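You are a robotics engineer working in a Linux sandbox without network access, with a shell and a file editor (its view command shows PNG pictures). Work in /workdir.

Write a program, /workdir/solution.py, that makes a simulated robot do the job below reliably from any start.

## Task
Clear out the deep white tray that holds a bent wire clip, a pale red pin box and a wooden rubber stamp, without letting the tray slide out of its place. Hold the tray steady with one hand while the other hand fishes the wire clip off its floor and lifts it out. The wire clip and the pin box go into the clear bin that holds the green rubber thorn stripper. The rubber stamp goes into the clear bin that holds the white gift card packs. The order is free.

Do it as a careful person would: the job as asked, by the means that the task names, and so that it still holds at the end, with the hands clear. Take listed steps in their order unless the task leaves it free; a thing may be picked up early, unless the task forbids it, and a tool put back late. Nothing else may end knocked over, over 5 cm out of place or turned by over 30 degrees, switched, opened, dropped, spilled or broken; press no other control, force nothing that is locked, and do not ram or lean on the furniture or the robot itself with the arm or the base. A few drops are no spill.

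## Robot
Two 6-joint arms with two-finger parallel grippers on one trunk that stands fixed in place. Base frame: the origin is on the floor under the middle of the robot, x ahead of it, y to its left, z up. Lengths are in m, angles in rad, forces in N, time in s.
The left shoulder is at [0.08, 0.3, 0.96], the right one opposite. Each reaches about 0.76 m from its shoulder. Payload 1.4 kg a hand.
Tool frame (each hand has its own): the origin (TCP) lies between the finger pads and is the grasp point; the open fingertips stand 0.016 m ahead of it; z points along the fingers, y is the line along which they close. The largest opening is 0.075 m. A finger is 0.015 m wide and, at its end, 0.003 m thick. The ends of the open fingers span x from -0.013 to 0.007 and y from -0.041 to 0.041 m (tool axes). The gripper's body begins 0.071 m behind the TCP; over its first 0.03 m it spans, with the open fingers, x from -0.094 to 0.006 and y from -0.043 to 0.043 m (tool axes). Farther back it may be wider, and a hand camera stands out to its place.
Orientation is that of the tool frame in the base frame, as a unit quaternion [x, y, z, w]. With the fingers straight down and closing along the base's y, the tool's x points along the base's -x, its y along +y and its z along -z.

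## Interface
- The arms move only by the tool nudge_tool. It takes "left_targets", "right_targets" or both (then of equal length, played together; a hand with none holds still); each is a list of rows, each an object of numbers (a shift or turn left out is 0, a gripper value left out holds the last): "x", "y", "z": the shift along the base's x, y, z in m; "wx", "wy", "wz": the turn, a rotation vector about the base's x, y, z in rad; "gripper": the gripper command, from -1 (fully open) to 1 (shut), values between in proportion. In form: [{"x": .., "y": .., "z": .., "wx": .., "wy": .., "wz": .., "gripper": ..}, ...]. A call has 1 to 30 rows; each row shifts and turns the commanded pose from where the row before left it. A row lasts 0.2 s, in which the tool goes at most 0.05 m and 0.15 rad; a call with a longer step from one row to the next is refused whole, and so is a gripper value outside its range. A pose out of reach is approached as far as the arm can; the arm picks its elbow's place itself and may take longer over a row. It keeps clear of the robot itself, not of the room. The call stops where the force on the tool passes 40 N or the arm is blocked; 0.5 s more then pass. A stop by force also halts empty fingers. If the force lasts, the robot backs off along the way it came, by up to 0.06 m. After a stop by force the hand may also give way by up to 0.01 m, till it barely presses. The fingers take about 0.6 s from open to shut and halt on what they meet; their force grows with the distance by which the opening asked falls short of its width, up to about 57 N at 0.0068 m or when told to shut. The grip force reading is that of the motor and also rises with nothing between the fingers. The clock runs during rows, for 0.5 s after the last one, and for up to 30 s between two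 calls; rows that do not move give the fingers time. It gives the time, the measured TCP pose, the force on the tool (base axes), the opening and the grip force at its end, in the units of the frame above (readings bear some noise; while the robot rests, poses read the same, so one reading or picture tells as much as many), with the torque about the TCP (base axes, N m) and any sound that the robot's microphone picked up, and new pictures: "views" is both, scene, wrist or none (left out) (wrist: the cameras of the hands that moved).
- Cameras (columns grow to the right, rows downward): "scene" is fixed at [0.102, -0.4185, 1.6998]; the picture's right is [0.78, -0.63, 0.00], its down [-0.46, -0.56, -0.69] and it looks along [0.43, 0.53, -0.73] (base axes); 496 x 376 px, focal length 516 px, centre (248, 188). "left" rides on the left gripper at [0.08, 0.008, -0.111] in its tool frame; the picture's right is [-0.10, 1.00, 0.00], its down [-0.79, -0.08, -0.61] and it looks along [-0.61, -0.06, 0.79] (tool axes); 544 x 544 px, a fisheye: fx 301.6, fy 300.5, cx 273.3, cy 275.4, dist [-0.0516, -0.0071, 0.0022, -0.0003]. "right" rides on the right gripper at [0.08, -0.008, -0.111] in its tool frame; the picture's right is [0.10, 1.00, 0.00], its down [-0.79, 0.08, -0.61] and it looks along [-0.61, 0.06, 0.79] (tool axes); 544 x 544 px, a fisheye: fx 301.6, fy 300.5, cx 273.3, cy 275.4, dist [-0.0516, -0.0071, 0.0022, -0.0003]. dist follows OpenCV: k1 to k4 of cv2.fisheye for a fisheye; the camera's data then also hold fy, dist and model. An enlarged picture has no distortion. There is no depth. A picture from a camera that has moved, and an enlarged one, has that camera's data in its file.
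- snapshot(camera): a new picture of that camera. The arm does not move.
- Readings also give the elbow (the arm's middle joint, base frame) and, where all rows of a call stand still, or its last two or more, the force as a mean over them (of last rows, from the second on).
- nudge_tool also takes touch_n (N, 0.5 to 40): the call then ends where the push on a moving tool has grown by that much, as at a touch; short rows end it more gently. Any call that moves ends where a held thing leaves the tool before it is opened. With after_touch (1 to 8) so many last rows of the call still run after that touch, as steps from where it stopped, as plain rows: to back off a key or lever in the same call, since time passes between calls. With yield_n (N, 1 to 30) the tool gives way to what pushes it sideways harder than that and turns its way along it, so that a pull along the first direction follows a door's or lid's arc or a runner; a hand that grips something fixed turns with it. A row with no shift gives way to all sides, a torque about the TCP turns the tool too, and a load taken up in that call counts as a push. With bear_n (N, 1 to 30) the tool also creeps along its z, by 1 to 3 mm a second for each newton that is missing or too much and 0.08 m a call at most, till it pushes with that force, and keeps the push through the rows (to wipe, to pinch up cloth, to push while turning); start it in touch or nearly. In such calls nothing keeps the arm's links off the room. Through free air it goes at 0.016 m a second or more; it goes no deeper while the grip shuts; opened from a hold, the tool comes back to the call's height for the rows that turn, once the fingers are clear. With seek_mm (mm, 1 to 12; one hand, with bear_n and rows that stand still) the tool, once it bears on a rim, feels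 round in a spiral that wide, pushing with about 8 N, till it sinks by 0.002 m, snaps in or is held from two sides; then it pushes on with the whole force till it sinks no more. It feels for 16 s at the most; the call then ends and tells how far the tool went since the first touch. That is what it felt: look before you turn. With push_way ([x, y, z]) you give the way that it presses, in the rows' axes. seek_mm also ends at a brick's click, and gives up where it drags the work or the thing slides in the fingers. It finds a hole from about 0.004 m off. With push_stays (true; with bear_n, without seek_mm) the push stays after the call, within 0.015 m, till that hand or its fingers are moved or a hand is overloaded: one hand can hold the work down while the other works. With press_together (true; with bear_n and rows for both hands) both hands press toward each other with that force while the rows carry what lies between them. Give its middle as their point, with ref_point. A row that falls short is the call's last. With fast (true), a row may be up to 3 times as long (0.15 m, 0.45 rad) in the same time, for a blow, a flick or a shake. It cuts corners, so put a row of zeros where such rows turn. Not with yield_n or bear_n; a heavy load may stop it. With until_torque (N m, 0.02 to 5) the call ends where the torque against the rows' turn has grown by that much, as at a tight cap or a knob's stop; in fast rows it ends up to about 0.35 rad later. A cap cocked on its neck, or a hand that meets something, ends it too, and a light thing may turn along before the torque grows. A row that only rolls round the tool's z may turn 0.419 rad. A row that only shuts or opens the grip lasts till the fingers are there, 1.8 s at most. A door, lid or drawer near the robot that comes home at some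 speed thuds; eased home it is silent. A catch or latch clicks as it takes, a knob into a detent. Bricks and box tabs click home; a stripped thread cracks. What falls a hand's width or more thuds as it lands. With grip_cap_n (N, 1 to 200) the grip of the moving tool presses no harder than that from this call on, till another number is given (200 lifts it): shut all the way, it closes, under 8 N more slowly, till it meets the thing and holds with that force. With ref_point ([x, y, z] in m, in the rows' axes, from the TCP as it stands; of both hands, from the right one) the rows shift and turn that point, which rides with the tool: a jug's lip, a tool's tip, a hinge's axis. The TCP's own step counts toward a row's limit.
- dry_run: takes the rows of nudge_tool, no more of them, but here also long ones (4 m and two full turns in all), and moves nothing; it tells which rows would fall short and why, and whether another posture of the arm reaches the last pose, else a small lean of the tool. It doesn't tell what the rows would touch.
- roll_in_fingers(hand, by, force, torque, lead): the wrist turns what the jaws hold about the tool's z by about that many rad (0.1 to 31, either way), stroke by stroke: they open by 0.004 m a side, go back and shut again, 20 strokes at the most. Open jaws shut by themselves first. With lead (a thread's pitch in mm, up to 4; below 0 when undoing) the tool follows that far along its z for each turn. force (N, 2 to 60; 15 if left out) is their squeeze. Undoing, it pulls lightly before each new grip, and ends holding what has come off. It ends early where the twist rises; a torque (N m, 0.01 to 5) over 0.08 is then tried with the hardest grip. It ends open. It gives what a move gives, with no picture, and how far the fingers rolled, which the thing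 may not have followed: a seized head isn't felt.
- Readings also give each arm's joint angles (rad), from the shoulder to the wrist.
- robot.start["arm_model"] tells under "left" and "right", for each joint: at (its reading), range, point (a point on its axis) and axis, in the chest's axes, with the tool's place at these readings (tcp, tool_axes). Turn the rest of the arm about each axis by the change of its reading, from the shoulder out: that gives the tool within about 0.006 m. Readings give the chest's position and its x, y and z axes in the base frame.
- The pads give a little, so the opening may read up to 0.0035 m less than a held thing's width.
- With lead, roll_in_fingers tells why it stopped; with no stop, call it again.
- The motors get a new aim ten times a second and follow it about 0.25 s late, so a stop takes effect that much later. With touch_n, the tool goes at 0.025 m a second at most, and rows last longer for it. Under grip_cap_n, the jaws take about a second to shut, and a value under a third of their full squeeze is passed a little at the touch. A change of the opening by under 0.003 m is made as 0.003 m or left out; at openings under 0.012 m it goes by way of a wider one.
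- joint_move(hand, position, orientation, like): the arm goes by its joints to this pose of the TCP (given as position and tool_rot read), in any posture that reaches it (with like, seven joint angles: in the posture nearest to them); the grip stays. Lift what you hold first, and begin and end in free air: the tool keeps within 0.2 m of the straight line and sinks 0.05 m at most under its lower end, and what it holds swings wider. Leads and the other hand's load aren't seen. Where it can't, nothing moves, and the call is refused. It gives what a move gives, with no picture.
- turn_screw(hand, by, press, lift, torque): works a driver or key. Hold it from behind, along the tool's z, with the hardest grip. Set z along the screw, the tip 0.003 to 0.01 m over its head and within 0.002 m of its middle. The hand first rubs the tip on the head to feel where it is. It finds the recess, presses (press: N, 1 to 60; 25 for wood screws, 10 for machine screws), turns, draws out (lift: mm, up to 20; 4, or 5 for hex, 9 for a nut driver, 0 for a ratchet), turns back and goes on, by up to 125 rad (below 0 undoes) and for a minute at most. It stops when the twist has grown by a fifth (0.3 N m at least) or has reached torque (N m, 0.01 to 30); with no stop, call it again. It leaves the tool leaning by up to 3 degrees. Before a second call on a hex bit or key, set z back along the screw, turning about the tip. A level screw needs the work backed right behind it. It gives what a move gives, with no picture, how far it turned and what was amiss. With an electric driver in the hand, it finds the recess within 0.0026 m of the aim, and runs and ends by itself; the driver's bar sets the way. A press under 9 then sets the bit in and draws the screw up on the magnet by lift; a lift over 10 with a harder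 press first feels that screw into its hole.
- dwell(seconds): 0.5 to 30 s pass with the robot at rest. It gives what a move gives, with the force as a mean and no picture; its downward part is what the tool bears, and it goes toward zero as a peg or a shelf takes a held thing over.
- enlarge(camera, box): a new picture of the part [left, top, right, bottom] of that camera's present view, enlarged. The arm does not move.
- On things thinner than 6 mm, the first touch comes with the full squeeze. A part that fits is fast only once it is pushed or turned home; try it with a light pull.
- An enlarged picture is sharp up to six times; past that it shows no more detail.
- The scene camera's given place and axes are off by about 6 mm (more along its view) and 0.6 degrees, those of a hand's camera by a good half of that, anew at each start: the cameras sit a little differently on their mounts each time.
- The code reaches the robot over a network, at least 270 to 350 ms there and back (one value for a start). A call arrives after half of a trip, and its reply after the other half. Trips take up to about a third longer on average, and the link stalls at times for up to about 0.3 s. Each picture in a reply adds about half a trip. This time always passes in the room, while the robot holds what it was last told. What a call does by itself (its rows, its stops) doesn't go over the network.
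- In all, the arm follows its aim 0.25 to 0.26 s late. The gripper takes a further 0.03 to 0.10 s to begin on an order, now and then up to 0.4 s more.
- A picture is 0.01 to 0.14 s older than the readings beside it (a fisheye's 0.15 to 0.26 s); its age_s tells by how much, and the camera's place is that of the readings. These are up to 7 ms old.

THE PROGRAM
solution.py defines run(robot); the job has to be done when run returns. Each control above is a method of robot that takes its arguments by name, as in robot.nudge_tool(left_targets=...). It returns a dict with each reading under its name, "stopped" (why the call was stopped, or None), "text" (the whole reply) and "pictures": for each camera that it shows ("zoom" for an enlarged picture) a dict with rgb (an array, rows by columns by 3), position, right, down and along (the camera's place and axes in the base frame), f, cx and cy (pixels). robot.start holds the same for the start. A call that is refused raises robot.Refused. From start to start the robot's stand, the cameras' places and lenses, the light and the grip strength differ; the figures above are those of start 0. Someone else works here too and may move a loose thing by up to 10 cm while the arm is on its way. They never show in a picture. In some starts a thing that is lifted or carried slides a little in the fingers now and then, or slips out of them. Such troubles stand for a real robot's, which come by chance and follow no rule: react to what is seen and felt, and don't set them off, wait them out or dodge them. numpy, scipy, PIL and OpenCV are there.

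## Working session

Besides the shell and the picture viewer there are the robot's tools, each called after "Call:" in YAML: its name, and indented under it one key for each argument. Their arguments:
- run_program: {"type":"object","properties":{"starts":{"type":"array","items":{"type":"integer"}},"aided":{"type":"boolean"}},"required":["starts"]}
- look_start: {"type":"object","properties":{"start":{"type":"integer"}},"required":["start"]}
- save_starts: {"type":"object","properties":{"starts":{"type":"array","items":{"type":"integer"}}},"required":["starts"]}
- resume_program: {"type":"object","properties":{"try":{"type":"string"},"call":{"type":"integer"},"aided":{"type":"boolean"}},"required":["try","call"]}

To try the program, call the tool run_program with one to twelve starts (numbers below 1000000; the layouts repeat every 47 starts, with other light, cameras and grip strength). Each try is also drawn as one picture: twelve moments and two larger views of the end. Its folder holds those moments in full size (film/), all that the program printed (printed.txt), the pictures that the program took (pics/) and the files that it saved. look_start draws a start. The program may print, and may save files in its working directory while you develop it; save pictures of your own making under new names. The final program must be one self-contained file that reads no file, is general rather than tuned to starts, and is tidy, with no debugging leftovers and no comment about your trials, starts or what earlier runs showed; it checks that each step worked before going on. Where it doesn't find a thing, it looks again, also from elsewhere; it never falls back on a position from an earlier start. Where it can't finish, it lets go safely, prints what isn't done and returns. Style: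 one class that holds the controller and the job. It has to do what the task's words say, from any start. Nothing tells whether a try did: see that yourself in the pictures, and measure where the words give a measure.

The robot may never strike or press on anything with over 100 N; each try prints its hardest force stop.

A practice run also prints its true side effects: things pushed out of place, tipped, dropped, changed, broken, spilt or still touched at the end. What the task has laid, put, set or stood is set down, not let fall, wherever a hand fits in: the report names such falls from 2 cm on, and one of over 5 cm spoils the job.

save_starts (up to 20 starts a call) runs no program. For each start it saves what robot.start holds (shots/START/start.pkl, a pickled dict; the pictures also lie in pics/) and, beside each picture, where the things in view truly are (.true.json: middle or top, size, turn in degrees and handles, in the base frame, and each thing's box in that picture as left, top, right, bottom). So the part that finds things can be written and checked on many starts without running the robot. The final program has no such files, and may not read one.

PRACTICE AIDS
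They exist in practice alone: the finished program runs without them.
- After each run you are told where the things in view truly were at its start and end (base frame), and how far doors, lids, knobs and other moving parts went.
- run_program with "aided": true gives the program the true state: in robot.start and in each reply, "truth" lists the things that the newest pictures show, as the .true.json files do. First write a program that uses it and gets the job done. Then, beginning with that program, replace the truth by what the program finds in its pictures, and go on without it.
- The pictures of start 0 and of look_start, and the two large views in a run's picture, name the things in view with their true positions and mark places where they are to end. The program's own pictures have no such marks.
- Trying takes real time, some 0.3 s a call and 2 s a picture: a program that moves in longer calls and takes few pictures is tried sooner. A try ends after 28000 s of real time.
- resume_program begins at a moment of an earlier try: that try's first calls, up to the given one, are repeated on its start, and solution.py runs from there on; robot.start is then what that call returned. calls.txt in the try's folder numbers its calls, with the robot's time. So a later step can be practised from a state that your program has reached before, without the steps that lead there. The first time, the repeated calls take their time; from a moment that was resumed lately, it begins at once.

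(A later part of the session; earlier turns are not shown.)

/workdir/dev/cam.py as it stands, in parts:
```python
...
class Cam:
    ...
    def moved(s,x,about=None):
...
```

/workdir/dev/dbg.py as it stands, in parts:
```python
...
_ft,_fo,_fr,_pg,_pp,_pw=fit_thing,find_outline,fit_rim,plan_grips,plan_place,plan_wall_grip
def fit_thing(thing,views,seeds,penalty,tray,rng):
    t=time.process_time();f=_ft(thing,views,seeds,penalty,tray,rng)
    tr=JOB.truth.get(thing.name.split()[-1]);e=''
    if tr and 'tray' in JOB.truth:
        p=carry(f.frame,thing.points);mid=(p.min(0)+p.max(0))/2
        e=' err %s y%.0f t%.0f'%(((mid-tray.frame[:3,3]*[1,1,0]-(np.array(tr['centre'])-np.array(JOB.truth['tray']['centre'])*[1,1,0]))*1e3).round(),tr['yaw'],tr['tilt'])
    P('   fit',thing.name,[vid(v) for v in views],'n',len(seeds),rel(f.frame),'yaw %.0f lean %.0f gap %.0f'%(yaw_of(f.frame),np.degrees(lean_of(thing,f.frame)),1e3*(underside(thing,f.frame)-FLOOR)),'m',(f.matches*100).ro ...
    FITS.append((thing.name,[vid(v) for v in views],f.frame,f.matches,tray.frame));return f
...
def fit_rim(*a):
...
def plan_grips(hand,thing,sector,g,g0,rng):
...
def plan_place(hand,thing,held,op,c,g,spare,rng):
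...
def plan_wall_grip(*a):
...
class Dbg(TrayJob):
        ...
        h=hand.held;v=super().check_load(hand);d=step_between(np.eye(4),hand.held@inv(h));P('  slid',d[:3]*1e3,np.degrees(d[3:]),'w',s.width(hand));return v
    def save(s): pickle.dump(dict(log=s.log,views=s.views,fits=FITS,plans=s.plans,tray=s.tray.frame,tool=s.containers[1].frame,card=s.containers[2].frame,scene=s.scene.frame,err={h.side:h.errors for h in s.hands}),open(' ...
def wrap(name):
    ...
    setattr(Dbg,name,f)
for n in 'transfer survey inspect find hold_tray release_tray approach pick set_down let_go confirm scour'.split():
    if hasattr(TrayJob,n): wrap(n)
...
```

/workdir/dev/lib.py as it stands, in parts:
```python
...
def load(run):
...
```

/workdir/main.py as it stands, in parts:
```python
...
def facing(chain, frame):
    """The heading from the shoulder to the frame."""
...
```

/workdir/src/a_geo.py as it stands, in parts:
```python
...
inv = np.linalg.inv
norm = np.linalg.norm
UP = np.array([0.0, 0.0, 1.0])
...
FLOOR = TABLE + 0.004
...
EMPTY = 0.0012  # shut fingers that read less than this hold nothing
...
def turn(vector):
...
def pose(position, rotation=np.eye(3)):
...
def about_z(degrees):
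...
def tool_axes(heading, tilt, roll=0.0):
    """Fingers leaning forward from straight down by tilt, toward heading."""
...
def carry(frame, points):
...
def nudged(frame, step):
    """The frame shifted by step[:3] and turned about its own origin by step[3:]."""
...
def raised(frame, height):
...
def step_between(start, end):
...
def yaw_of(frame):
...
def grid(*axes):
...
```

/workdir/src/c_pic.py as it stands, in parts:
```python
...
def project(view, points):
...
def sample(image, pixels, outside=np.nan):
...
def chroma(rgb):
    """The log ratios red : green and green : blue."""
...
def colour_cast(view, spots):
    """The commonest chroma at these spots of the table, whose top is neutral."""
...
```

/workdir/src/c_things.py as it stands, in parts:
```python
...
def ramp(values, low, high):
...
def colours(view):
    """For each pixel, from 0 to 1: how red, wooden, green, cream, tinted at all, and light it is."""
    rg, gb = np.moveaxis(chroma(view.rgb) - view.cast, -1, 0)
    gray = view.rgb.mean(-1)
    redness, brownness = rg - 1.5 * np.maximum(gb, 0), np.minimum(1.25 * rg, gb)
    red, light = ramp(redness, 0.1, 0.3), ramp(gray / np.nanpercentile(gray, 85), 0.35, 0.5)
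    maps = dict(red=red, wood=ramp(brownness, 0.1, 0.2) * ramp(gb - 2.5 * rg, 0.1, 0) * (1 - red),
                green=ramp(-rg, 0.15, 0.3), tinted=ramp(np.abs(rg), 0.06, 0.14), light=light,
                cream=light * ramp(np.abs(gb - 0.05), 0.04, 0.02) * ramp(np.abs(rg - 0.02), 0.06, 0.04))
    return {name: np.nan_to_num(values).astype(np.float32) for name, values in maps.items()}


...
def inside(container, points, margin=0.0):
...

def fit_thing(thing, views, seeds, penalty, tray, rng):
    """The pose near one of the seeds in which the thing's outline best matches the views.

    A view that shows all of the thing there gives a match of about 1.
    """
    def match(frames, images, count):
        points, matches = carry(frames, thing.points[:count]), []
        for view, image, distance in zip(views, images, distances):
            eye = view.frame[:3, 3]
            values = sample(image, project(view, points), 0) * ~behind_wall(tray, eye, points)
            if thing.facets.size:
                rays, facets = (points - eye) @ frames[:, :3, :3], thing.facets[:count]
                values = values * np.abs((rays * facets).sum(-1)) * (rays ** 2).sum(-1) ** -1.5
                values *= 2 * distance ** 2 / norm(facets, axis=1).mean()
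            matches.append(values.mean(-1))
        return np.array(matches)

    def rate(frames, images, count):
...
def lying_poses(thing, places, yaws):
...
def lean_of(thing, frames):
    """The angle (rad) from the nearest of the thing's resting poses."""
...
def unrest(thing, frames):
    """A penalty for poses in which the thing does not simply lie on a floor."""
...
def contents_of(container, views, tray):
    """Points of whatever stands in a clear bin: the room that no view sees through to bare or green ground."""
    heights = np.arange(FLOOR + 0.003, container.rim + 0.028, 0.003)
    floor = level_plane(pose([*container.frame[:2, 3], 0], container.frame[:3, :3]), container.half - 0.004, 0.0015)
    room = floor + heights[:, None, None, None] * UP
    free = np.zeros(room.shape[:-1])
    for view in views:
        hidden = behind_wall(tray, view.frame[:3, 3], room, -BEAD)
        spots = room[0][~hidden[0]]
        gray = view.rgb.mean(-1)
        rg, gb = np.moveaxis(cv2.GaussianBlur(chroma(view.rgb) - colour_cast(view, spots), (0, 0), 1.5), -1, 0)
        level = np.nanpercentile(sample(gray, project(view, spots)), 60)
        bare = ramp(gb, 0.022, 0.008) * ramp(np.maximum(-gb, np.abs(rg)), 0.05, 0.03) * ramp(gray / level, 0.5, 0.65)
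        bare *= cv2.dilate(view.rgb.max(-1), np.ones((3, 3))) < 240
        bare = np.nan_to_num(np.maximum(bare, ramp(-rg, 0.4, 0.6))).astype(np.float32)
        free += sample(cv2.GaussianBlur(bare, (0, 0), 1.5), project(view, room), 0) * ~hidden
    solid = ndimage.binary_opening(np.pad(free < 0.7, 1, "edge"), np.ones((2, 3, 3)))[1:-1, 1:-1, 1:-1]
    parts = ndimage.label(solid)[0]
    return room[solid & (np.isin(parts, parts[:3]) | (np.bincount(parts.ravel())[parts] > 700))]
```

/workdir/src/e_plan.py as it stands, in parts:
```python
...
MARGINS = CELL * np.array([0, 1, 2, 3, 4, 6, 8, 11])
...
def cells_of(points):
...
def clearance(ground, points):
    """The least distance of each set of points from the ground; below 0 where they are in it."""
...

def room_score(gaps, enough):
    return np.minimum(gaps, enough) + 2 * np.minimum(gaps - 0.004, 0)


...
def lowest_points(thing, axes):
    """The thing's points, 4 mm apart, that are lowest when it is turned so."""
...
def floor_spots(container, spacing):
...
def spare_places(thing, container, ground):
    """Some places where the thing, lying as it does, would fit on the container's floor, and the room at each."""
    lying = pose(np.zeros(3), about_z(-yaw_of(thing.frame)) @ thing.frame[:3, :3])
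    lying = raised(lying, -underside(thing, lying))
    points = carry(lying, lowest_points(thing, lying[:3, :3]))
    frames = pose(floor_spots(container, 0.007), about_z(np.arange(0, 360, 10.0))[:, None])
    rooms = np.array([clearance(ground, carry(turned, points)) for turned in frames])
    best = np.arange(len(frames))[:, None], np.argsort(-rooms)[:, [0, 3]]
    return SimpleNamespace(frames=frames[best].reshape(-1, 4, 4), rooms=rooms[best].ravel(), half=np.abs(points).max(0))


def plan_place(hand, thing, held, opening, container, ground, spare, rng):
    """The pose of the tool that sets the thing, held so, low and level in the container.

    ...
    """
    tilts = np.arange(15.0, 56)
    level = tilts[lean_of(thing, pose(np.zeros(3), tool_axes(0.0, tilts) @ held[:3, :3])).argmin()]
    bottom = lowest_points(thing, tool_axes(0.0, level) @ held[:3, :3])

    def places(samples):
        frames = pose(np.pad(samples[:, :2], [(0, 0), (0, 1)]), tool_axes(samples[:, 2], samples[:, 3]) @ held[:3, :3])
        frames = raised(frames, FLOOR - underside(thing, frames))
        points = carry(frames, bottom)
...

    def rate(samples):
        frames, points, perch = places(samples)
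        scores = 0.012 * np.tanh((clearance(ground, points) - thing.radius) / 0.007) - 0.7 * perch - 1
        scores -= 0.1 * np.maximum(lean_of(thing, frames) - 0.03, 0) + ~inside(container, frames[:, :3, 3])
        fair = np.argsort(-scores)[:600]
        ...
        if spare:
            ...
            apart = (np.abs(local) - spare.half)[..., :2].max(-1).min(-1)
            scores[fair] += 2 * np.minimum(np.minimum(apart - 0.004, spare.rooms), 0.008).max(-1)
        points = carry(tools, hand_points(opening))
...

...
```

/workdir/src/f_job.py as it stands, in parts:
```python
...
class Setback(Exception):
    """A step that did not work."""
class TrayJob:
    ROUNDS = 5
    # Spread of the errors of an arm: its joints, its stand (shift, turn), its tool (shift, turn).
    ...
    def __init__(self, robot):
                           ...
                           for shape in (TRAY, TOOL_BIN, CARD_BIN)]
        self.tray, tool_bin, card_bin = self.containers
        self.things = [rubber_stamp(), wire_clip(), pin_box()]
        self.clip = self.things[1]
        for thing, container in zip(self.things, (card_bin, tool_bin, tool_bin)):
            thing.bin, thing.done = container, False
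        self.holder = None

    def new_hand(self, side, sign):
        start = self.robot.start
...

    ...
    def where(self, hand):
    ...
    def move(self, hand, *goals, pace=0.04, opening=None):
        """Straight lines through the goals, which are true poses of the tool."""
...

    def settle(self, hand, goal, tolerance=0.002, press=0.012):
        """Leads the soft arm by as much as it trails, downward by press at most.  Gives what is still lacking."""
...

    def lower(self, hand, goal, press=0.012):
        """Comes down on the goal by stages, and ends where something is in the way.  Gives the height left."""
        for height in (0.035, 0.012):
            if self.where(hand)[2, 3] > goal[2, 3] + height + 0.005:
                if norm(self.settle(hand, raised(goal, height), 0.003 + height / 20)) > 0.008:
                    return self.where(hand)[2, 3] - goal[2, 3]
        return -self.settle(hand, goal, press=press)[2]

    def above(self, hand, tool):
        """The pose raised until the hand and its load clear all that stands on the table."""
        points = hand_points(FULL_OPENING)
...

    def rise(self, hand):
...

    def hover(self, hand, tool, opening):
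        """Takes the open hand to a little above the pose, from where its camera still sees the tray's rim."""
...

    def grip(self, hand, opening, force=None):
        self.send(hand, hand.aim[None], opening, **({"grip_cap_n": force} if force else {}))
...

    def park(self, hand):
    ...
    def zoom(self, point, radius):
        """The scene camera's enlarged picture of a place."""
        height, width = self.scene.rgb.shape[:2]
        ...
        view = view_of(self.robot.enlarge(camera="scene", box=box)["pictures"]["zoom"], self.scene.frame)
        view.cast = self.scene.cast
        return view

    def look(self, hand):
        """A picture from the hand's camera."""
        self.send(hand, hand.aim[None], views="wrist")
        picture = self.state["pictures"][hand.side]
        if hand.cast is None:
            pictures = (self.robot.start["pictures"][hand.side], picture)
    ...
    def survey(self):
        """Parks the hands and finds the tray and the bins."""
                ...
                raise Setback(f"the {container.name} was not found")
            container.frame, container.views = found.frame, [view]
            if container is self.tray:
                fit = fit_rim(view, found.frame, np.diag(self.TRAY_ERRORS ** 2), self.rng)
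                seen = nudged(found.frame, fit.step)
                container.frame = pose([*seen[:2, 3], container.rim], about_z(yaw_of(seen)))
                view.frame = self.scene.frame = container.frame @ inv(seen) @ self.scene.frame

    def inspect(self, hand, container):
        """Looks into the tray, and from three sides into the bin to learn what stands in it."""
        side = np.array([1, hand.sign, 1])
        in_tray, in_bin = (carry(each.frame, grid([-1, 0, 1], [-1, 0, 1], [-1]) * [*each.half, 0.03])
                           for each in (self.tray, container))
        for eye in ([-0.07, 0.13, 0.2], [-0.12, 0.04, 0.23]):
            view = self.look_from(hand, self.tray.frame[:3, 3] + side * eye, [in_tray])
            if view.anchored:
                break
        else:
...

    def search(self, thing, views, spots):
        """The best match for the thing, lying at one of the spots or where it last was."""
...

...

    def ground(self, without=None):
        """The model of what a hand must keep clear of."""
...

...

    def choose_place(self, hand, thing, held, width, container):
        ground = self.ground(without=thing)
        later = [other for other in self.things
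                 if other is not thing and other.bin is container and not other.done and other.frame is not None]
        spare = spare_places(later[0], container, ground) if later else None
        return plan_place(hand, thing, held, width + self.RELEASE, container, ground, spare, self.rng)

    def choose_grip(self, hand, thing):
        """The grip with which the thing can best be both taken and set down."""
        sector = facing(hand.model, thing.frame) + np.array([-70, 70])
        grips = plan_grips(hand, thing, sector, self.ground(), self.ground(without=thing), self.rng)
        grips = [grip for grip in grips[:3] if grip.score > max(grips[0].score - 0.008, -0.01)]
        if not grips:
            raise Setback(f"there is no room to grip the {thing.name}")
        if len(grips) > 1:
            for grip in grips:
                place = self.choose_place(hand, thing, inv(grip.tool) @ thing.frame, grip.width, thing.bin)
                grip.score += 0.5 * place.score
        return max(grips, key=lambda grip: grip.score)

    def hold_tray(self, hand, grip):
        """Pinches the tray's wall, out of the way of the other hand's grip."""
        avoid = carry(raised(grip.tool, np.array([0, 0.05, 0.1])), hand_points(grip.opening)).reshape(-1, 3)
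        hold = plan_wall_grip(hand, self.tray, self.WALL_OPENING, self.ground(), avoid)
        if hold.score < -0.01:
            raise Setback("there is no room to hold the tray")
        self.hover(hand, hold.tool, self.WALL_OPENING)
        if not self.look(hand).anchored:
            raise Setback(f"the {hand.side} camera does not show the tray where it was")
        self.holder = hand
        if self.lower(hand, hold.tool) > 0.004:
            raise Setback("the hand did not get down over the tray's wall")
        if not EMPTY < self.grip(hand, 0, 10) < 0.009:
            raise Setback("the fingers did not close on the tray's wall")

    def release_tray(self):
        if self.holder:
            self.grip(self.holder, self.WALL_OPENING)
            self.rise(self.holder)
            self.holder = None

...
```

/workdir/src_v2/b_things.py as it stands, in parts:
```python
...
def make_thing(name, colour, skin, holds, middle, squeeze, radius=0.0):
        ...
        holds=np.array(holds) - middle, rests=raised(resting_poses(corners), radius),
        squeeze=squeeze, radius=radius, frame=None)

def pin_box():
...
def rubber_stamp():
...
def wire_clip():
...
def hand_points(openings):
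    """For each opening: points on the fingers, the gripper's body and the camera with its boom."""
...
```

View /workdir/view/m.png

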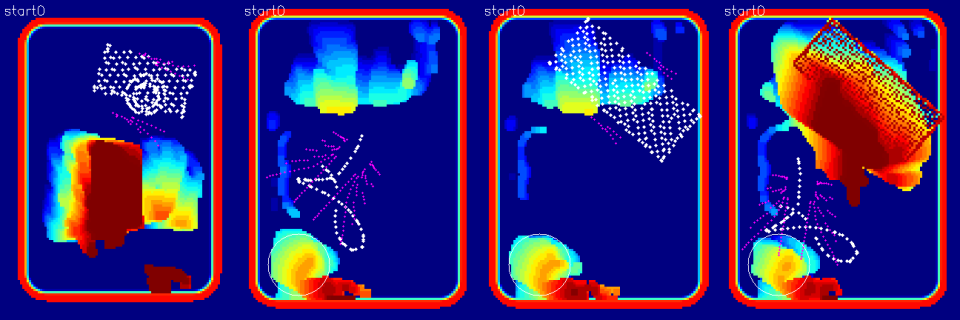

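```bash
cd /workdir && python3 - <<'E'
def sub(f,a,b,n=1):
    s=open(f).read(); assert s.count(a)>=1,(f,a); open(f,'w').write(s.replace(a,b) if n==0 else s.replace(a,b,n))
def between(f,a,b,new):
    s=open(f).read(); i=s.index(a); j=s.index(b,i) if b else len(s); open(f,'w').write(s[:i]+new+s[j:])
P='src/e_plan.py'
sub(P,'''def room_score(''','''def side_room(ground, points):
    """How far each set of points is, sideways, from ground that rises well above them."""
    higher = ground[cells_of(points)] > points[..., 2:] + 0.012
    return np.where(higher.any(-2), MARGINS, 0.02).min(-1)


def room_score(''')
sub(P,'rooms = np.array([clearance(ground,','rooms = np.array([side_room(ground,')
sub(P,'''    best = np.arange(len(frames))[:, None], np.argsort(-rooms)[:, [0, 3]]
''','''    best = np.arange(len(frames))[:, None], np.argsort(-rooms)[:, [0, 2, 5]]
''')
between(P,'    tilts = np.arange(15.0, 56)\n    level','        frames = raised(frames, FLOOR - underside','''    def axes(heading, tilt, bank):
        return about_z(heading) @ turn(np.radians(bank)[..., None] * [1, 0, 0]) @ tool_axes(0.0, tilt) @ held[:3, :3]

    attitudes = grid(np.arange(15.0, 56), np.arange(-14.0, 15, 2))
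    level, bank = attitudes[lean_of(thing, axes(0.0, *attitudes.T)).argmin()]
    bottom = lowest_points(thing, axes(0.0, level, bank))

    def places(samples):
        frames = pose(np.pad(samples[:, :2], [(0, 0), (0, 1)]), axes(samples[:, 2], samples[:, 3], bank))
''')
sub(P,'''        scores = 0.012 * np.tanh((clearance(ground, points) - thing.radius) / 0.007) - 0.7 * perch - 1
''','''        scores = 0.02 * np.tanh(side_room(ground, points) / 0.012) - 0.8 * perch - 1
        scores += 0.004 * np.tanh(clearance(ground, points) / 0.006)
''')
sub(P,'scores[fair] += 2 * np.minimum(np.minimum(apart - 0.004, spare.rooms), 0.008).max(-1)','scores[fair] += np.clip(np.minimum(apart, spare.rooms), -0.008, 0.012).max(-1)')
T='src/c_things.py'
sub(T,'def fit_thing(thing, views, seeds, penalty, tray, rng):','def fit_thing(thing, views, seeds, penalty, tray, rng, former=()):')
sub(T,'''gives a match of about 1.
    """
''','''gives a match of about 1.  What the former
    views show there, which were taken while the thing was elsewhere, does not count.
    """
    present, views = len(views), [*views, *former]

''')
sub(T,'''        return np.array(matches)
''','''        return np.array(matches[:present]) - np.maximum(matches[present:] or 0, 0)
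''')
between(T,'        spots = room[0][~hidden[0]]','        bare = ramp(gb, 0.022','''        gray = view.rgb.mean(-1)
        levels = sample(gray, project(view, room[0]))
        shown = ~hidden[0] & np.isfinite(levels)
        if shown.mean() < 0.1:
            continue
        cast, level = colour_cast(view, room[0][shown]), np.percentile(levels[shown], 60)
        rg, gb = np.moveaxis(cv2.GaussianBlur(chroma(view.rgb) - cast, (0, 0), 1.5), -1, 0)
''')
J='src/f_job.py'
sub(J,'ROUNDS = 5','ROUNDS = 6')
between(J,'        self.tray, tool_bin, card_bin','    def new_hand','''        self.tray, tool_bin, card_bin = self.containers
        self.things = stamp, self.clip, box = rubber_stamp(), wire_clip(), pin_box()
        self.errands = (card_bin, [stamp]), (tool_bin, [self.clip, box])
        self.holder = None

''')
sub('src/b_things.py','radius=radius, frame=None)','radius=radius, frame=None, former=[], tries=0, done=False)')
between(J,'    def lower(','    def above(','''    def lower(self, hand, goal, press=0.012):
        """Comes down on the goal by stages, and ends where something is in the way.  Gives the height left."""
        for height in (0.04, 0.022, 0.01):
            if self.where(hand)[2, 3] > goal[2, 3] + height + 0.006:
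                lack = self.settle(hand, raised(goal, height), 0.004)
                if max(norm(lack[:2]), -lack[2]) > 0.007:
                    return height - lack[2]
        return -self.settle(hand, goal, press=press)[2]

''')
sub(J,'tolerance=0.002, press=0.012','tolerance=0.0025, press=0.012')
between(J,'    def hover(','    def grip(','''    def travel(self, hand, tool, pace=0.04, opening=None):
        """Up, and across to above the pose."""
        self.rise(hand)
        self.move(hand, self.above(hand, tool), pace=pace, opening=opening)

''')
sub(J,'''        view.cast = self.scene.cast
        return view
''','''        view.cast = self.scene.cast
        for hand in self.hands:
            wrist = (self.where(hand) @ [0, 0, -0.19, 1])[:3]
            for spot in np.linspace(self.state[hand.side + "_elbow"], wrist, 12):
                size = 0.055 * view.focal[0] / norm(spot - view.frame[:3, 3])
                cv2.circle(view.rgb, project(view, spot).clip(-9999, 9999).astype(int).tolist(), int(size), (np.nan,) * 3, -1)
        return view
''')
sub(J,'"""The scene camera\'s enlarged picture of a place."""','"""The scene camera\'s enlarged picture of a place, with the forearms blanked out."""')
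between(J,'            container.frame, container.views = found.frame, [view]','    def inspect(','''            if container is self.tray:
                self.fit_tray(view, found.frame)
            else:
                container.frame = found.frame
            container.views = [view]

    def fit_tray(self, view, guess):
        """Places the tray by its rim.  It stands level, so the first fit also corrects the scene camera."""
        errors = self.TRAY_ERRORS * (1 if self.tray.frame is None else np.array([1, 1, 0.02, 0.02, 0.02, 1]))
        fit = fit_rim(view, guess, np.diag(errors ** 2), self.rng)
        seen = nudged(guess, fit.step) if fit.score > 30 else guess
        self.tray.frame = pose([*seen[:2, 3], self.tray.rim], about_z(yaw_of(seen)))
        view.frame = self.scene.frame = self.tray.frame @ inv(seen) @ self.scene.frame

''')
between(J,'    def search(','    def ground(','''    def search(self, thing, views, spots, former=()):
        """The best match for the thing, lying at one of the spots or where it last was among them."""
        seeds = lying_poses(thing, spots, np.arange(0, 360, 15.0))
        if thing.frame is not None and norm(spots[:, :2] - thing.frame[:2, 3], axis=1).min() < 0.02:
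            seeds = np.concatenate([seeds, [thing.frame] * 10])
        return fit_thing(thing, views, seeds, lambda frames: unrest(thing, frames), self.tray, self.rng, former)

    def find_in_tray(self, thing):
        fit = self.search(thing, self.tray.views, floor_spots(self.tray, 0.01))
        if fit.matches.mean() < 0.4:
            return False
        thing.frame, thing.views, thing.done = fit.frame, self.tray.views, False
        return True

    def find(self, thing, container):
        """Looks for the thing in the tray, in its bin, and all about them."""
        views = container.views + self.tray.views
        if self.find_in_tray(thing):
            thing.former = views
            return
        low, high = np.sort([self.tray.frame[:2, 3], container.frame[:2, 3]], 0) + [[-0.1, -0.19], [0.12, 0.19]]
        about = grid(*map(np.arange, low, high, [0.012] * 2), [FLOOR])
        for spots, count in ((floor_spots(container, 0.01), len(container.views)), (about, len(views))):
            fit = self.search(thing, views[:count], spots, thing.former[:count])
            if np.sort(fit.matches)[-3:].sum() > 0.8:
                thing.frame, thing.views = fit.frame, views[:count]
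                thing.done = inside(container, fit.frame[:3, 3], 0.005) and fit.frame[2, 3] < container.rim - 0.005
                return
        if not thing.done:
            raise Setback(f"the {thing.name} was not found")

    def recheck(self, hand, thing):
        """Takes a closer look at the thing and places it anew.  False if it has been moved."""
        fresh = [self.look(hand), self.zoom(thing.frame[:3, 3], 0.14)]
        spots = grid(*[np.arange(-0.12, 0.121, 0.01)] * 2, [FLOOR]) + thing.frame[:3, 3] * [1, 1, 0]
        spots = spots[inside(self.tray, spots, 0.02) == inside(self.tray, thing.frame[:3, 3])]
        anew = self.search(thing, fresh, spots)
        kept = fit_thing(thing, fresh + thing.views, thing.frame[None], lambda frames: unrest(thing, frames),
                         self.tray, self.rng)
        if anew.matches.sum() > max(kept.matches[:2].sum(), 0) + 0.3:
            thing.frame, thing.views = anew.frame, fresh
            return False
        thing.frame, thing.views = kept.frame, fresh + thing.views
        return True

''')
between(J,'    def choose_place(',None,'''    def choose_place(self, hand, thing, held, width, container):
        ground = self.ground(without=thing)
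        later = [other for each, things in self.errands if each is container
                 for other in things if other is not thing and not other.done and other.frame is not None]
        spare = spare_places(later[0], container, ground) if later else None
        return plan_place(hand, thing, held, width + self.RELEASE, container, ground, spare, self.rng)

    def choose_grip(self, hand, thing, container):
        """The grip with which the thing can best be both taken and set down in the container."""
        sector = facing(hand.model, thing.frame) + np.array([-70, 70])
        grips = plan_grips(hand, thing, sector, self.ground(), self.ground(without=thing), self.rng)
        grips = [grip for grip in grips if grip.score > max(grips[0].score - 0.008, -0.012)]
        grips = [grip for k, grip in enumerate(grips) if all(abs(grip.heading - g.heading) > 20 for g in grips[:k])]
        if not grips:
            raise Setback(f"there is no room to grip the {thing.name}")
        if len(grips) > 1:
            for grip in grips:
                place = self.choose_place(hand, thing, inv(grip.tool) @ thing.frame, grip.width, container)
                grip.score += 0.5 * place.score
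        return max(grips, key=lambda grip: grip.score)

    def hold_tray(self, hand, grip):
        """Pinches the tray's wall, out of the way of the other hand's grip."""
        avoid = carry(raised(grip.tool, np.array([0, 0.05, 0.1])), hand_points(grip.opening)).reshape(-1, 3)
        hold = plan_wall_grip(hand, self.tray, self.WALL_OPENING, self.ground(), avoid)
        if hold.score < -0.01:
            raise Setback("there is no room to hold the tray")
        self.travel(hand, hold.tool, opening=self.WALL_OPENING)
        self.settle(hand, raised(hold.tool, 0.045), 0.006)
        if not self.look(hand).anchored:
            raise Setback(f"the {hand.side} camera does not show the tray where it was")
        self.holder = hand
        if self.lower(hand, hold.tool) > 0.007:
            raise Setback("the hand did not get down over the tray's wall")
        if not EMPTY < self.grip(hand, 0, 10) < 0.009:
            raise Setback("the fingers did not close on the tray's wall")
        self.doubt_tray()

    def release_tray(self):
        if self.holder:
            hand = self.holder
            self.grip(hand, self.WALL_OPENING)
            self.holder = None
            self.park(hand)
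            self.doubt_tray()

    def doubt_tray(self):
        """Lets the next look correct the arms more freely, for a touch may have shifted the tray."""
        for hand in self.hands:
            hand.covariance[6:12, 6:12] += np.diag(np.r_[[0.002] * 3, np.radians([0.5] * 3)] ** 2)

    def approach(self, hand, thing, container, grip):
        """Comes down to just over the thing, and follows it if it is moved meanwhile.  Gives the final grip."""
        for _ in range(4):
            self.travel(hand, grip.tool, opening=grip.opening)
            if self.recheck(hand, thing):
                self.settle(hand, raised(grip.tool, max(0.048, self.tray.rim + 0.028 - grip.tool[2, 3])), 0.006)
                if self.recheck(hand, thing):
                    sector = grip.heading + np.array([-8, 8])
                    return plan_grips(hand, thing, sector, self.ground(), self.ground(without=thing), self.rng)[0]
            grip = self.choose_grip(hand, thing, container)
        raise Setback(f"the {thing.name} does not stay where it is")

    def pick(self, hand, thing, grip):
        self.grip(hand, grip.opening)
        self.settle(hand, raised(grip.tool, self.where(hand)[2, 3] - grip.tool[2, 3]), 0.005)
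        if self.lower(hand, grip.tool) > 0.006:
            raise Setback(f"the hand did not get down to the {thing.name}")
        hand.held = inv(self.where(hand)) @ thing.frame
        width = self.grip(hand, 0, thing.squeeze)
        if width < EMPTY or abs(width - grip.width) > 0.009:
            self.grip(hand, grip.opening)
            raise Setback(f"the fingers missed the {thing.name}")
        hand.load = thing
        self.rise(hand)
        self.check_load(hand)

    def check_load(self, hand):
        """Sees how the thing now sits in the fingers."""
        thing = hand.load
        views = [self.look(hand), self.zoom(self.where(hand)[:3, 3] - 0.04 * UP, 0.14)]
        if self.width(hand) < EMPTY:
            raise Setback(f"the {thing.name} slipped out of the fingers")
        tool = self.where(hand)

        def slid(frames):
            return 0.01 * ((step_between(np.eye(4), inv(tool) @ frames @ inv(hand.held)) / self.SLIDE) ** 2).sum(-1)

        seeds = tool @ nudged(np.eye(4), 1.3 * self.SLIDE * self.rng.normal(size=(3000, 6))) @ hand.held
        fit = fit_thing(thing, views, seeds, slid, self.tray, self.rng)
        if fit.matches.sum() > 0.4:
            hand.held = inv(tool) @ fit.frame

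    def set_down(self, hand, container):
        """Carries the load over the container, lowers it until it rests, and lets go."""
        thing = hand.load
        self.travel(hand, self.choose_place(hand, thing, hand.held, self.width(hand), container).tool, 0.025)
        self.fit_tray(self.zoom(self.tray.frame[:3, 3], 0.16), self.tray.frame)
        for allowed in (0.012, 0.018, 0.03):
            self.rise(hand)
            self.check_load(hand)
            place = self.choose_place(hand, thing, hand.held, self.width(hand), container)
            self.travel(hand, place.tool, 0.02)
            if self.lower(hand, raised(place.tool, -min(place.perch, 0.008)), press=0.008) < allowed:
                break
            blocked = carry(inv(container.frame) @ self.where(hand) @ hand.held, thing.points)
            container.contents = np.vstack([container.contents, blocked[blocked[:, 2] < blocked[:, 2].min() + 0.002]])
        else:
            raise Setback(f"something is in the way of the {thing.name}")
        thing.frame = self.where(hand) @ hand.held
        self.grip(hand, self.width(hand) + self.RELEASE + 0.001)
        hand.load = None
        self.rise(hand)

    def transfer(self, hand, other, thing, container):
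        thing.tries += 1
        grip = self.choose_grip(hand, thing, container)
        if thing is self.clip and inside(self.tray, thing.frame[:3, 3]):
            self.hold_tray(other, grip)
        self.pick(hand, thing, self.approach(hand, thing, container, grip))
        self.release_tray()
        self.set_down(hand, container)

    def fill(self, container, things):
        """Takes the things to their bin one by one, and looks after each where they all are."""
        for _ in range(len(things) + 2):
            self.survey()
            hand, other = self.hands if container.frame[1, 3] > self.tray.frame[1, 3] else self.hands[::-1]
            self.inspect(hand, container)
            for thing in self.things:
                if any(thing is each for each in things):
                    self.find(thing, container)
                elif not thing.done:
                    self.find_in_tray(thing)
            waiting = [thing for thing in things if not thing.done]
            if not waiting:
                return
            self.transfer(hand, other, min(waiting, key=lambda thing: thing.tries // 2), container)

    def let_go(self):
        """Frees both hands; a load goes back into the tray."""
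        self.release_tray()
        for hand in self.hands:
            if hand.load and self.grip(hand, 0, hand.load.squeeze) > EMPTY:
                self.set_down(hand, self.tray)
            hand.load = None

    def run(self):
        for _ in range(self.ROUNDS):
            for container, things in self.errands:
                try:
                    self.let_go()
                    if not all(thing.done for thing in things):
                        self.fill(container, things)
                except Setback as setback:
                    print(f"Setback: {setback}.")
        self.let_go()
        for hand in self.hands:
            self.park(hand)


''')
D='dev/dbg.py'
sub(D,'def fit_thing(thing,views,seeds,penalty,tray,rng):','def fit_thing(thing,views,seeds,penalty,tray,rng,former=()):')
sub(D,'_ft(thing,views,seeds,penalty,tray,rng)','_ft(thing,views,seeds,penalty,tray,rng,former)')
sub(D,"'transfer survey inspect find hold_tray release_tray approach pick set_down let_go confirm scour'","'fill transfer survey inspect find hold_tray approach pick set_down'")
sub(D,"    def save(s)","    def fit_tray(s,v,g):\n        super().fit_tray(v,g);P('  tray sc %.0f'%s.lastfit.score,s.tray.frame[:2,3]*1e3,'%.1f'%yaw_of(s.tray.frame))\n    def save(s)")
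E
dev/build.sh dbg.py
```

```text
1354 solution.py
```

Call:
run_program:
  starts: [0,1,2,3]
  aided: true

```text
start 0: the program ran to its end; ended at 444 s after 204 calls; force stops 0; side effects: none; picture: runs/012_start0/film.png
truly, at the start (base frame, m): rubber stamp middle [0.54, -0.005, 0.943], turned 0.0 degrees; card bin middle [0.56, -0.135, 0.934], turned 90.0 degrees; ribbon tray middle [0.54, 0.07, 0.936], turned 90.0 degrees; bent wire clip middle [0.547, 0.125, 0.913], turned 90.0 degrees; tool bin middle [0.56, 0.285, 0.934], turned 90.0 degrees; pin box middle [0.54, 0.055, 0.924], turned 0.0 degrees; gold ring middle [0.529, -0.179, 0.912], turned -150.0 degrees; lace roll middle [0.488, 0.325, 0.921], turned 89.0 degrees; gold ring middle [0.528, -0.165, 0.915], turned -90.0 degrees; gold ring middle [0.527, -0.156, 0.909], turned 150.0 degrees; gold ring middle [0.529, -0.156, 0.912], turned -130.0 degrees; ring tub middle [0.54, -0.167, 0.926], turned 90.0 degrees; gold ring middle [0.552, -0.17, 0.915], turned -110.0 degrees; key bunch middle [0.603, -0.251, 0.908], turned 0.0 degrees; gold ring middle [0.551, -0.156, 0.912], turned -170.0 degrees; gift card pack middle [0.54, -0.128, 0.942], turned 90.0 degrees
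truly, at the end (base frame, m): rubber stamp middle [0.611, -0.167, 0.943], turned -9.0 degrees; card bin middle [0.56, -0.135, 0.934], turned 90.0 degrees; ribbon tray middle [0.539, 0.07, 0.936], turned 90.0 degrees; bent wire clip middle [0.527, 0.266, 0.917], turned 128.0 degrees; tool bin middle [0.56, 0.285, 0.934], turned 90.0 degrees; pin box middle [0.595, 0.287, 0.94], turned -63.0 degrees; lace roll middle [0.488, 0.325, 0.921], turned 89.0 degrees; thorn stripper middle [0.549, 0.286, 0.906], turned 89.0 degrees; gold ring middle [0.528, -0.165, 0.915], turned -90.0 degrees; ring tub middle [0.54, -0.167, 0.926], turned 90.0 degrees; gold ring middle [0.527, -0.156, 0.909], turned 150.0 degrees; gold ring middle [0.551, -0.179, 0.912], turned 170.0 degrees; gold ring middle [0.552, -0.17, 0.915], turned -110.0 degrees; gift card pack middle [0.54, -0.128, 0.942], turned 90.0 degrees; stub wire bundle middle [0.584, 0.343, 0.909], turned 90.0 degrees; gold ring middle [0.551, -0.156, 0.912], turned -170.0 degrees

start 1: the program ran to its end; ended at 493 s after 200 calls; force stops 0; side effects: none; picture: runs/012_start1/film.png
truly, at the start (base frame, m): rubber stamp middle [0.54, -0.105, 0.943], turned 0.0 degrees; card bin middle [0.56, -0.235, 0.934], turned 90.0 degrees; ribbon tray middle [0.54, -0.03, 0.936], turned 90.0 degrees; bent wire clip middle [0.547, 0.025, 0.913], turned 90.0 degrees; tool bin middle [0.56, 0.185, 0.934], turned 90.0 degrees; pin box middle [0.54, -0.045, 0.924], turned 0.0 degrees; lace roll middle [0.488, 0.225, 0.921], turned 89.0 degrees; gold ring middle [0.527, -0.256, 0.909], turned 150.0 degrees; gold ring middle [0.528, -0.265, 0.915], turned -90.0 degrees; gold ring middle [0.529, -0.256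, 0.912], turned -130.0 degrees; ring tub middle [0.54, -0.267, 0.926], turned 90.0 degrees; gift card pack middle [0.54, -0.228, 0.942], turned 90.0 degrees; gift card pack middle [0.54, -0.211, 0.947], turned 90.0 degrees; thorn stripper middle [0.549, 0.186, 0.906], turned 89.0 degrees; stub wire bundle middle [0.584, 0.243, 0.909], turned 90.0 degrees; key bunch middle [0.603, -0.351, 0.908], turned 0.0 degrees
truly, at the end (base frame, m): rubber stamp middle [0.613, -0.237, 0.943], turned -103.0 degrees; card bin middle [0.56, -0.235, 0.934], turned 90.0 degrees; ribbon tray middle [0.534, -0.031, 0.936], turned 90.0 degrees; bent wire clip middle [0.544, 0.191, 0.918], turned 19.0 degrees; tool bin middle [0.56, 0.185, 0.934], turned 90.0 degrees; pin box middle [0.535, -0.045, 0.924], turned 0.0 degrees; lace roll middle [0.488, 0.225, 0.921], turned 89.0 degrees; gold ring middle [0.528, -0.265, 0.915], turned -90.0 degrees; gift card pack middle [0.54, -0.228, 0.942], turned 90.0 degrees; gold ring middle [0.529, -0.279, 0.912], turned -150.0 degrees; gold ring middle [0.527, -0.279, 0.909], turned 130.0 degrees; gift card pack middle [0.54, -0.211, 0.947], turned 90.0 degrees; gold ring middle [0.529, -0.256, 0.912], turned -130.0 degrees; gold ring middle [0.527, -0.256, 0.909], turned 150.0 degrees; ring tub middle [0.54, -0.267, 0.926], turned 90.0 degrees; gold ring middle [0.552, -0.27, 0.915], turned -110.0 degrees
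truly, parts that move: door key turns from -150 (shut) to 150 (open) degrees: 0 at the start, 0 to 0 on the way, 0 at the end
Setback: the wire clip was not found.
Setback: the wire clip was not found.
Setback: the wire clip was not found.
Setback: the wire clip was not found.
Setback: the wire clip was not found.
Setback: the wire clip was not found.

start 2: the program ran to its end; ended at 409 s after 191 calls; force stops 0; side effects: none; picture: runs/012_start2/film.png
truly, at the start (base frame, m): rubber stamp middle [0.54, -0.055, 0.943], turned 0.0 degrees; card bin middle [0.56, -0.185, 0.934], turned 90.0 degrees; ribbon tray middle [0.54, 0.02, 0.936], turned 90.0 degrees; bent wire clip middle [0.547, 0.075, 0.913], turned 90.0 degrees; tool bin middle [0.56, 0.235, 0.934], turned 90.0 degrees; pin box middle [0.54, 0.005, 0.924], turned 0.0 degrees; lace roll middle [0.488, 0.275, 0.921], turned 89.0 degrees; gold ring middle [0.527, -0.229, 0.909], turned 130.0 degrees; gold ring middle [0.529, -0.229, 0.912], turned -150.0 degrees; gold ring middle [0.528, -0.215, 0.915], turned -90.0 degrees; gold ring middle [0.529, -0.206, 0.912], turned -130.0 degrees; ring tub middle [0.54, -0.217, 0.926], turned 90.0 degrees; thorn stripper middle [0.549, 0.236, 0.906], turned 89.0 degrees; gold ring middle [0.552, -0.22, 0.915], turned -110.0 degrees; gold ring middle [0.551, -0.206, 0.912], turned -170.0 degrees; gift card pack middle [0.54, -0.178, 0.942], turned 90.0 degrees
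truly, at the end (base frame, m): rubber stamp middle [0.608, -0.202, 0.943], turned 68.0 degrees; card bin middle [0.56, -0.185, 0.934], turned 90.0 degrees; ribbon tray middle [0.537, 0.021, 0.936], turned 90.0 degrees; bent wire clip middle [0.558, 0.233, 0.917], turned -11.0 degrees; tool bin middle [0.56, 0.235, 0.934], turned 90.0 degrees; pin box middle [0.595, 0.213, 0.945], turned 35.0 degrees; lace roll middle [0.488, 0.275, 0.921], turned 89.0 degrees; gold ring middle [0.529, -0.229, 0.912], turned -150.0 degrees; gold ring middle [0.528, -0.216, 0.915], turned -90.0 degrees; ring tub middle [0.54, -0.217, 0.926], turned 90.0 degrees; gold ring middle [0.529, -0.207, 0.912], turned -130.0 degrees; gold ring middle [0.527, -0.207, 0.909], turned 150.0 degrees; gift card pack middle [0.54, -0.178, 0.942], turned 90.0 degrees; gold ring middle [0.551, -0.229, 0.912], turned 170.0 degrees; gift card pack middle [0.54, -0.161, 0.947], turned 90.0 degrees; gold ring middle [0.552, -0.22, 0.915], turned -110.0 degrees

start 3: the program ran to its end; ended at 537 s after 218 calls; force stops 0; side effects: none; picture: runs/012_start3/film.png
truly, at the start (base frame, m): rubber stamp middle [0.54, -0.005, 0.943], turned 0.0 degrees; card bin middle [0.56, -0.135, 0.934], turned 90.0 degrees; ribbon tray middle [0.54, 0.07, 0.936], turned 90.0 degrees; bent wire clip middle [0.547, 0.125, 0.913], turned 90.0 degrees; tool bin middle [0.56, 0.285, 0.934], turned 90.0 degrees; pin box middle [0.54, 0.055, 0.924], turned 0.0 degrees; gold ring middle [0.527, -0.179, 0.909], turned 130.0 degrees; gold ring middle [0.529, -0.179, 0.912], turned -150.0 degrees; lace roll middle [0.488, 0.325, 0.921], turned 89.0 degrees; gold ring middle [0.528, -0.165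, 0.915], turned -90.0 degrees; gold ring middle [0.527, -0.156, 0.909], turned 150.0 degrees; gold ring middle [0.529, -0.156, 0.912], turned -130.0 degrees; gold ring middle [0.551, -0.179, 0.912], turned 170.0 degrees; ring tub middle [0.54, -0.167, 0.926], turned 90.0 degrees; gold ring middle [0.553, -0.179, 0.909], turned 90.0 degrees; gold ring middle [0.552, -0.17, 0.915], turned -110.0 degrees
truly, at the end (base frame, m): rubber stamp middle [0.612, -0.146, 0.943], turned -84.0 degrees; card bin middle [0.56, -0.135, 0.934], turned 90.0 degrees; ribbon tray middle [0.535, 0.069, 0.936], turned 90.0 degrees; bent wire clip middle [0.549, 0.286, 0.917], turned 8.0 degrees; tool bin middle [0.56, 0.285, 0.934], turned 90.0 degrees; pin box middle [0.536, 0.054, 0.924], turned 0.0 degrees; lace roll middle [0.488, 0.325, 0.921], turned 89.0 degrees; thorn stripper middle [0.549, 0.286, 0.906], turned 89.0 degrees; gold ring middle [0.529, -0.179, 0.912], turned -150.0 degrees; gold ring middle [0.528, -0.166, 0.915], turned -90.0 degrees; ring tub middle [0.54, -0.167, 0.926], turned 90.0 degrees; gold ring middle [0.529, -0.157, 0.912], turned -130.0 degrees; gold ring middle [0.527, -0.157, 0.909], turned 150.0 degrees; gold ring middle [0.551, -0.179, 0.912], turned 170.0 degrees; gold ring middle [0.553, -0.179, 0.909], turned 90.0 degrees; gold ring middle [0.552, -0.17, 0.915], turned -110.0 degrees
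Setback: the hand did not get down to the rubber stamp.
Setback: the wire clip was not found.
Setback: the wire clip was not found.
Setback: the wire clip was not found.
Setback: the wire clip was not found.
Setback: the wire clip was not found.
Setback: the wire clip was not found.
```

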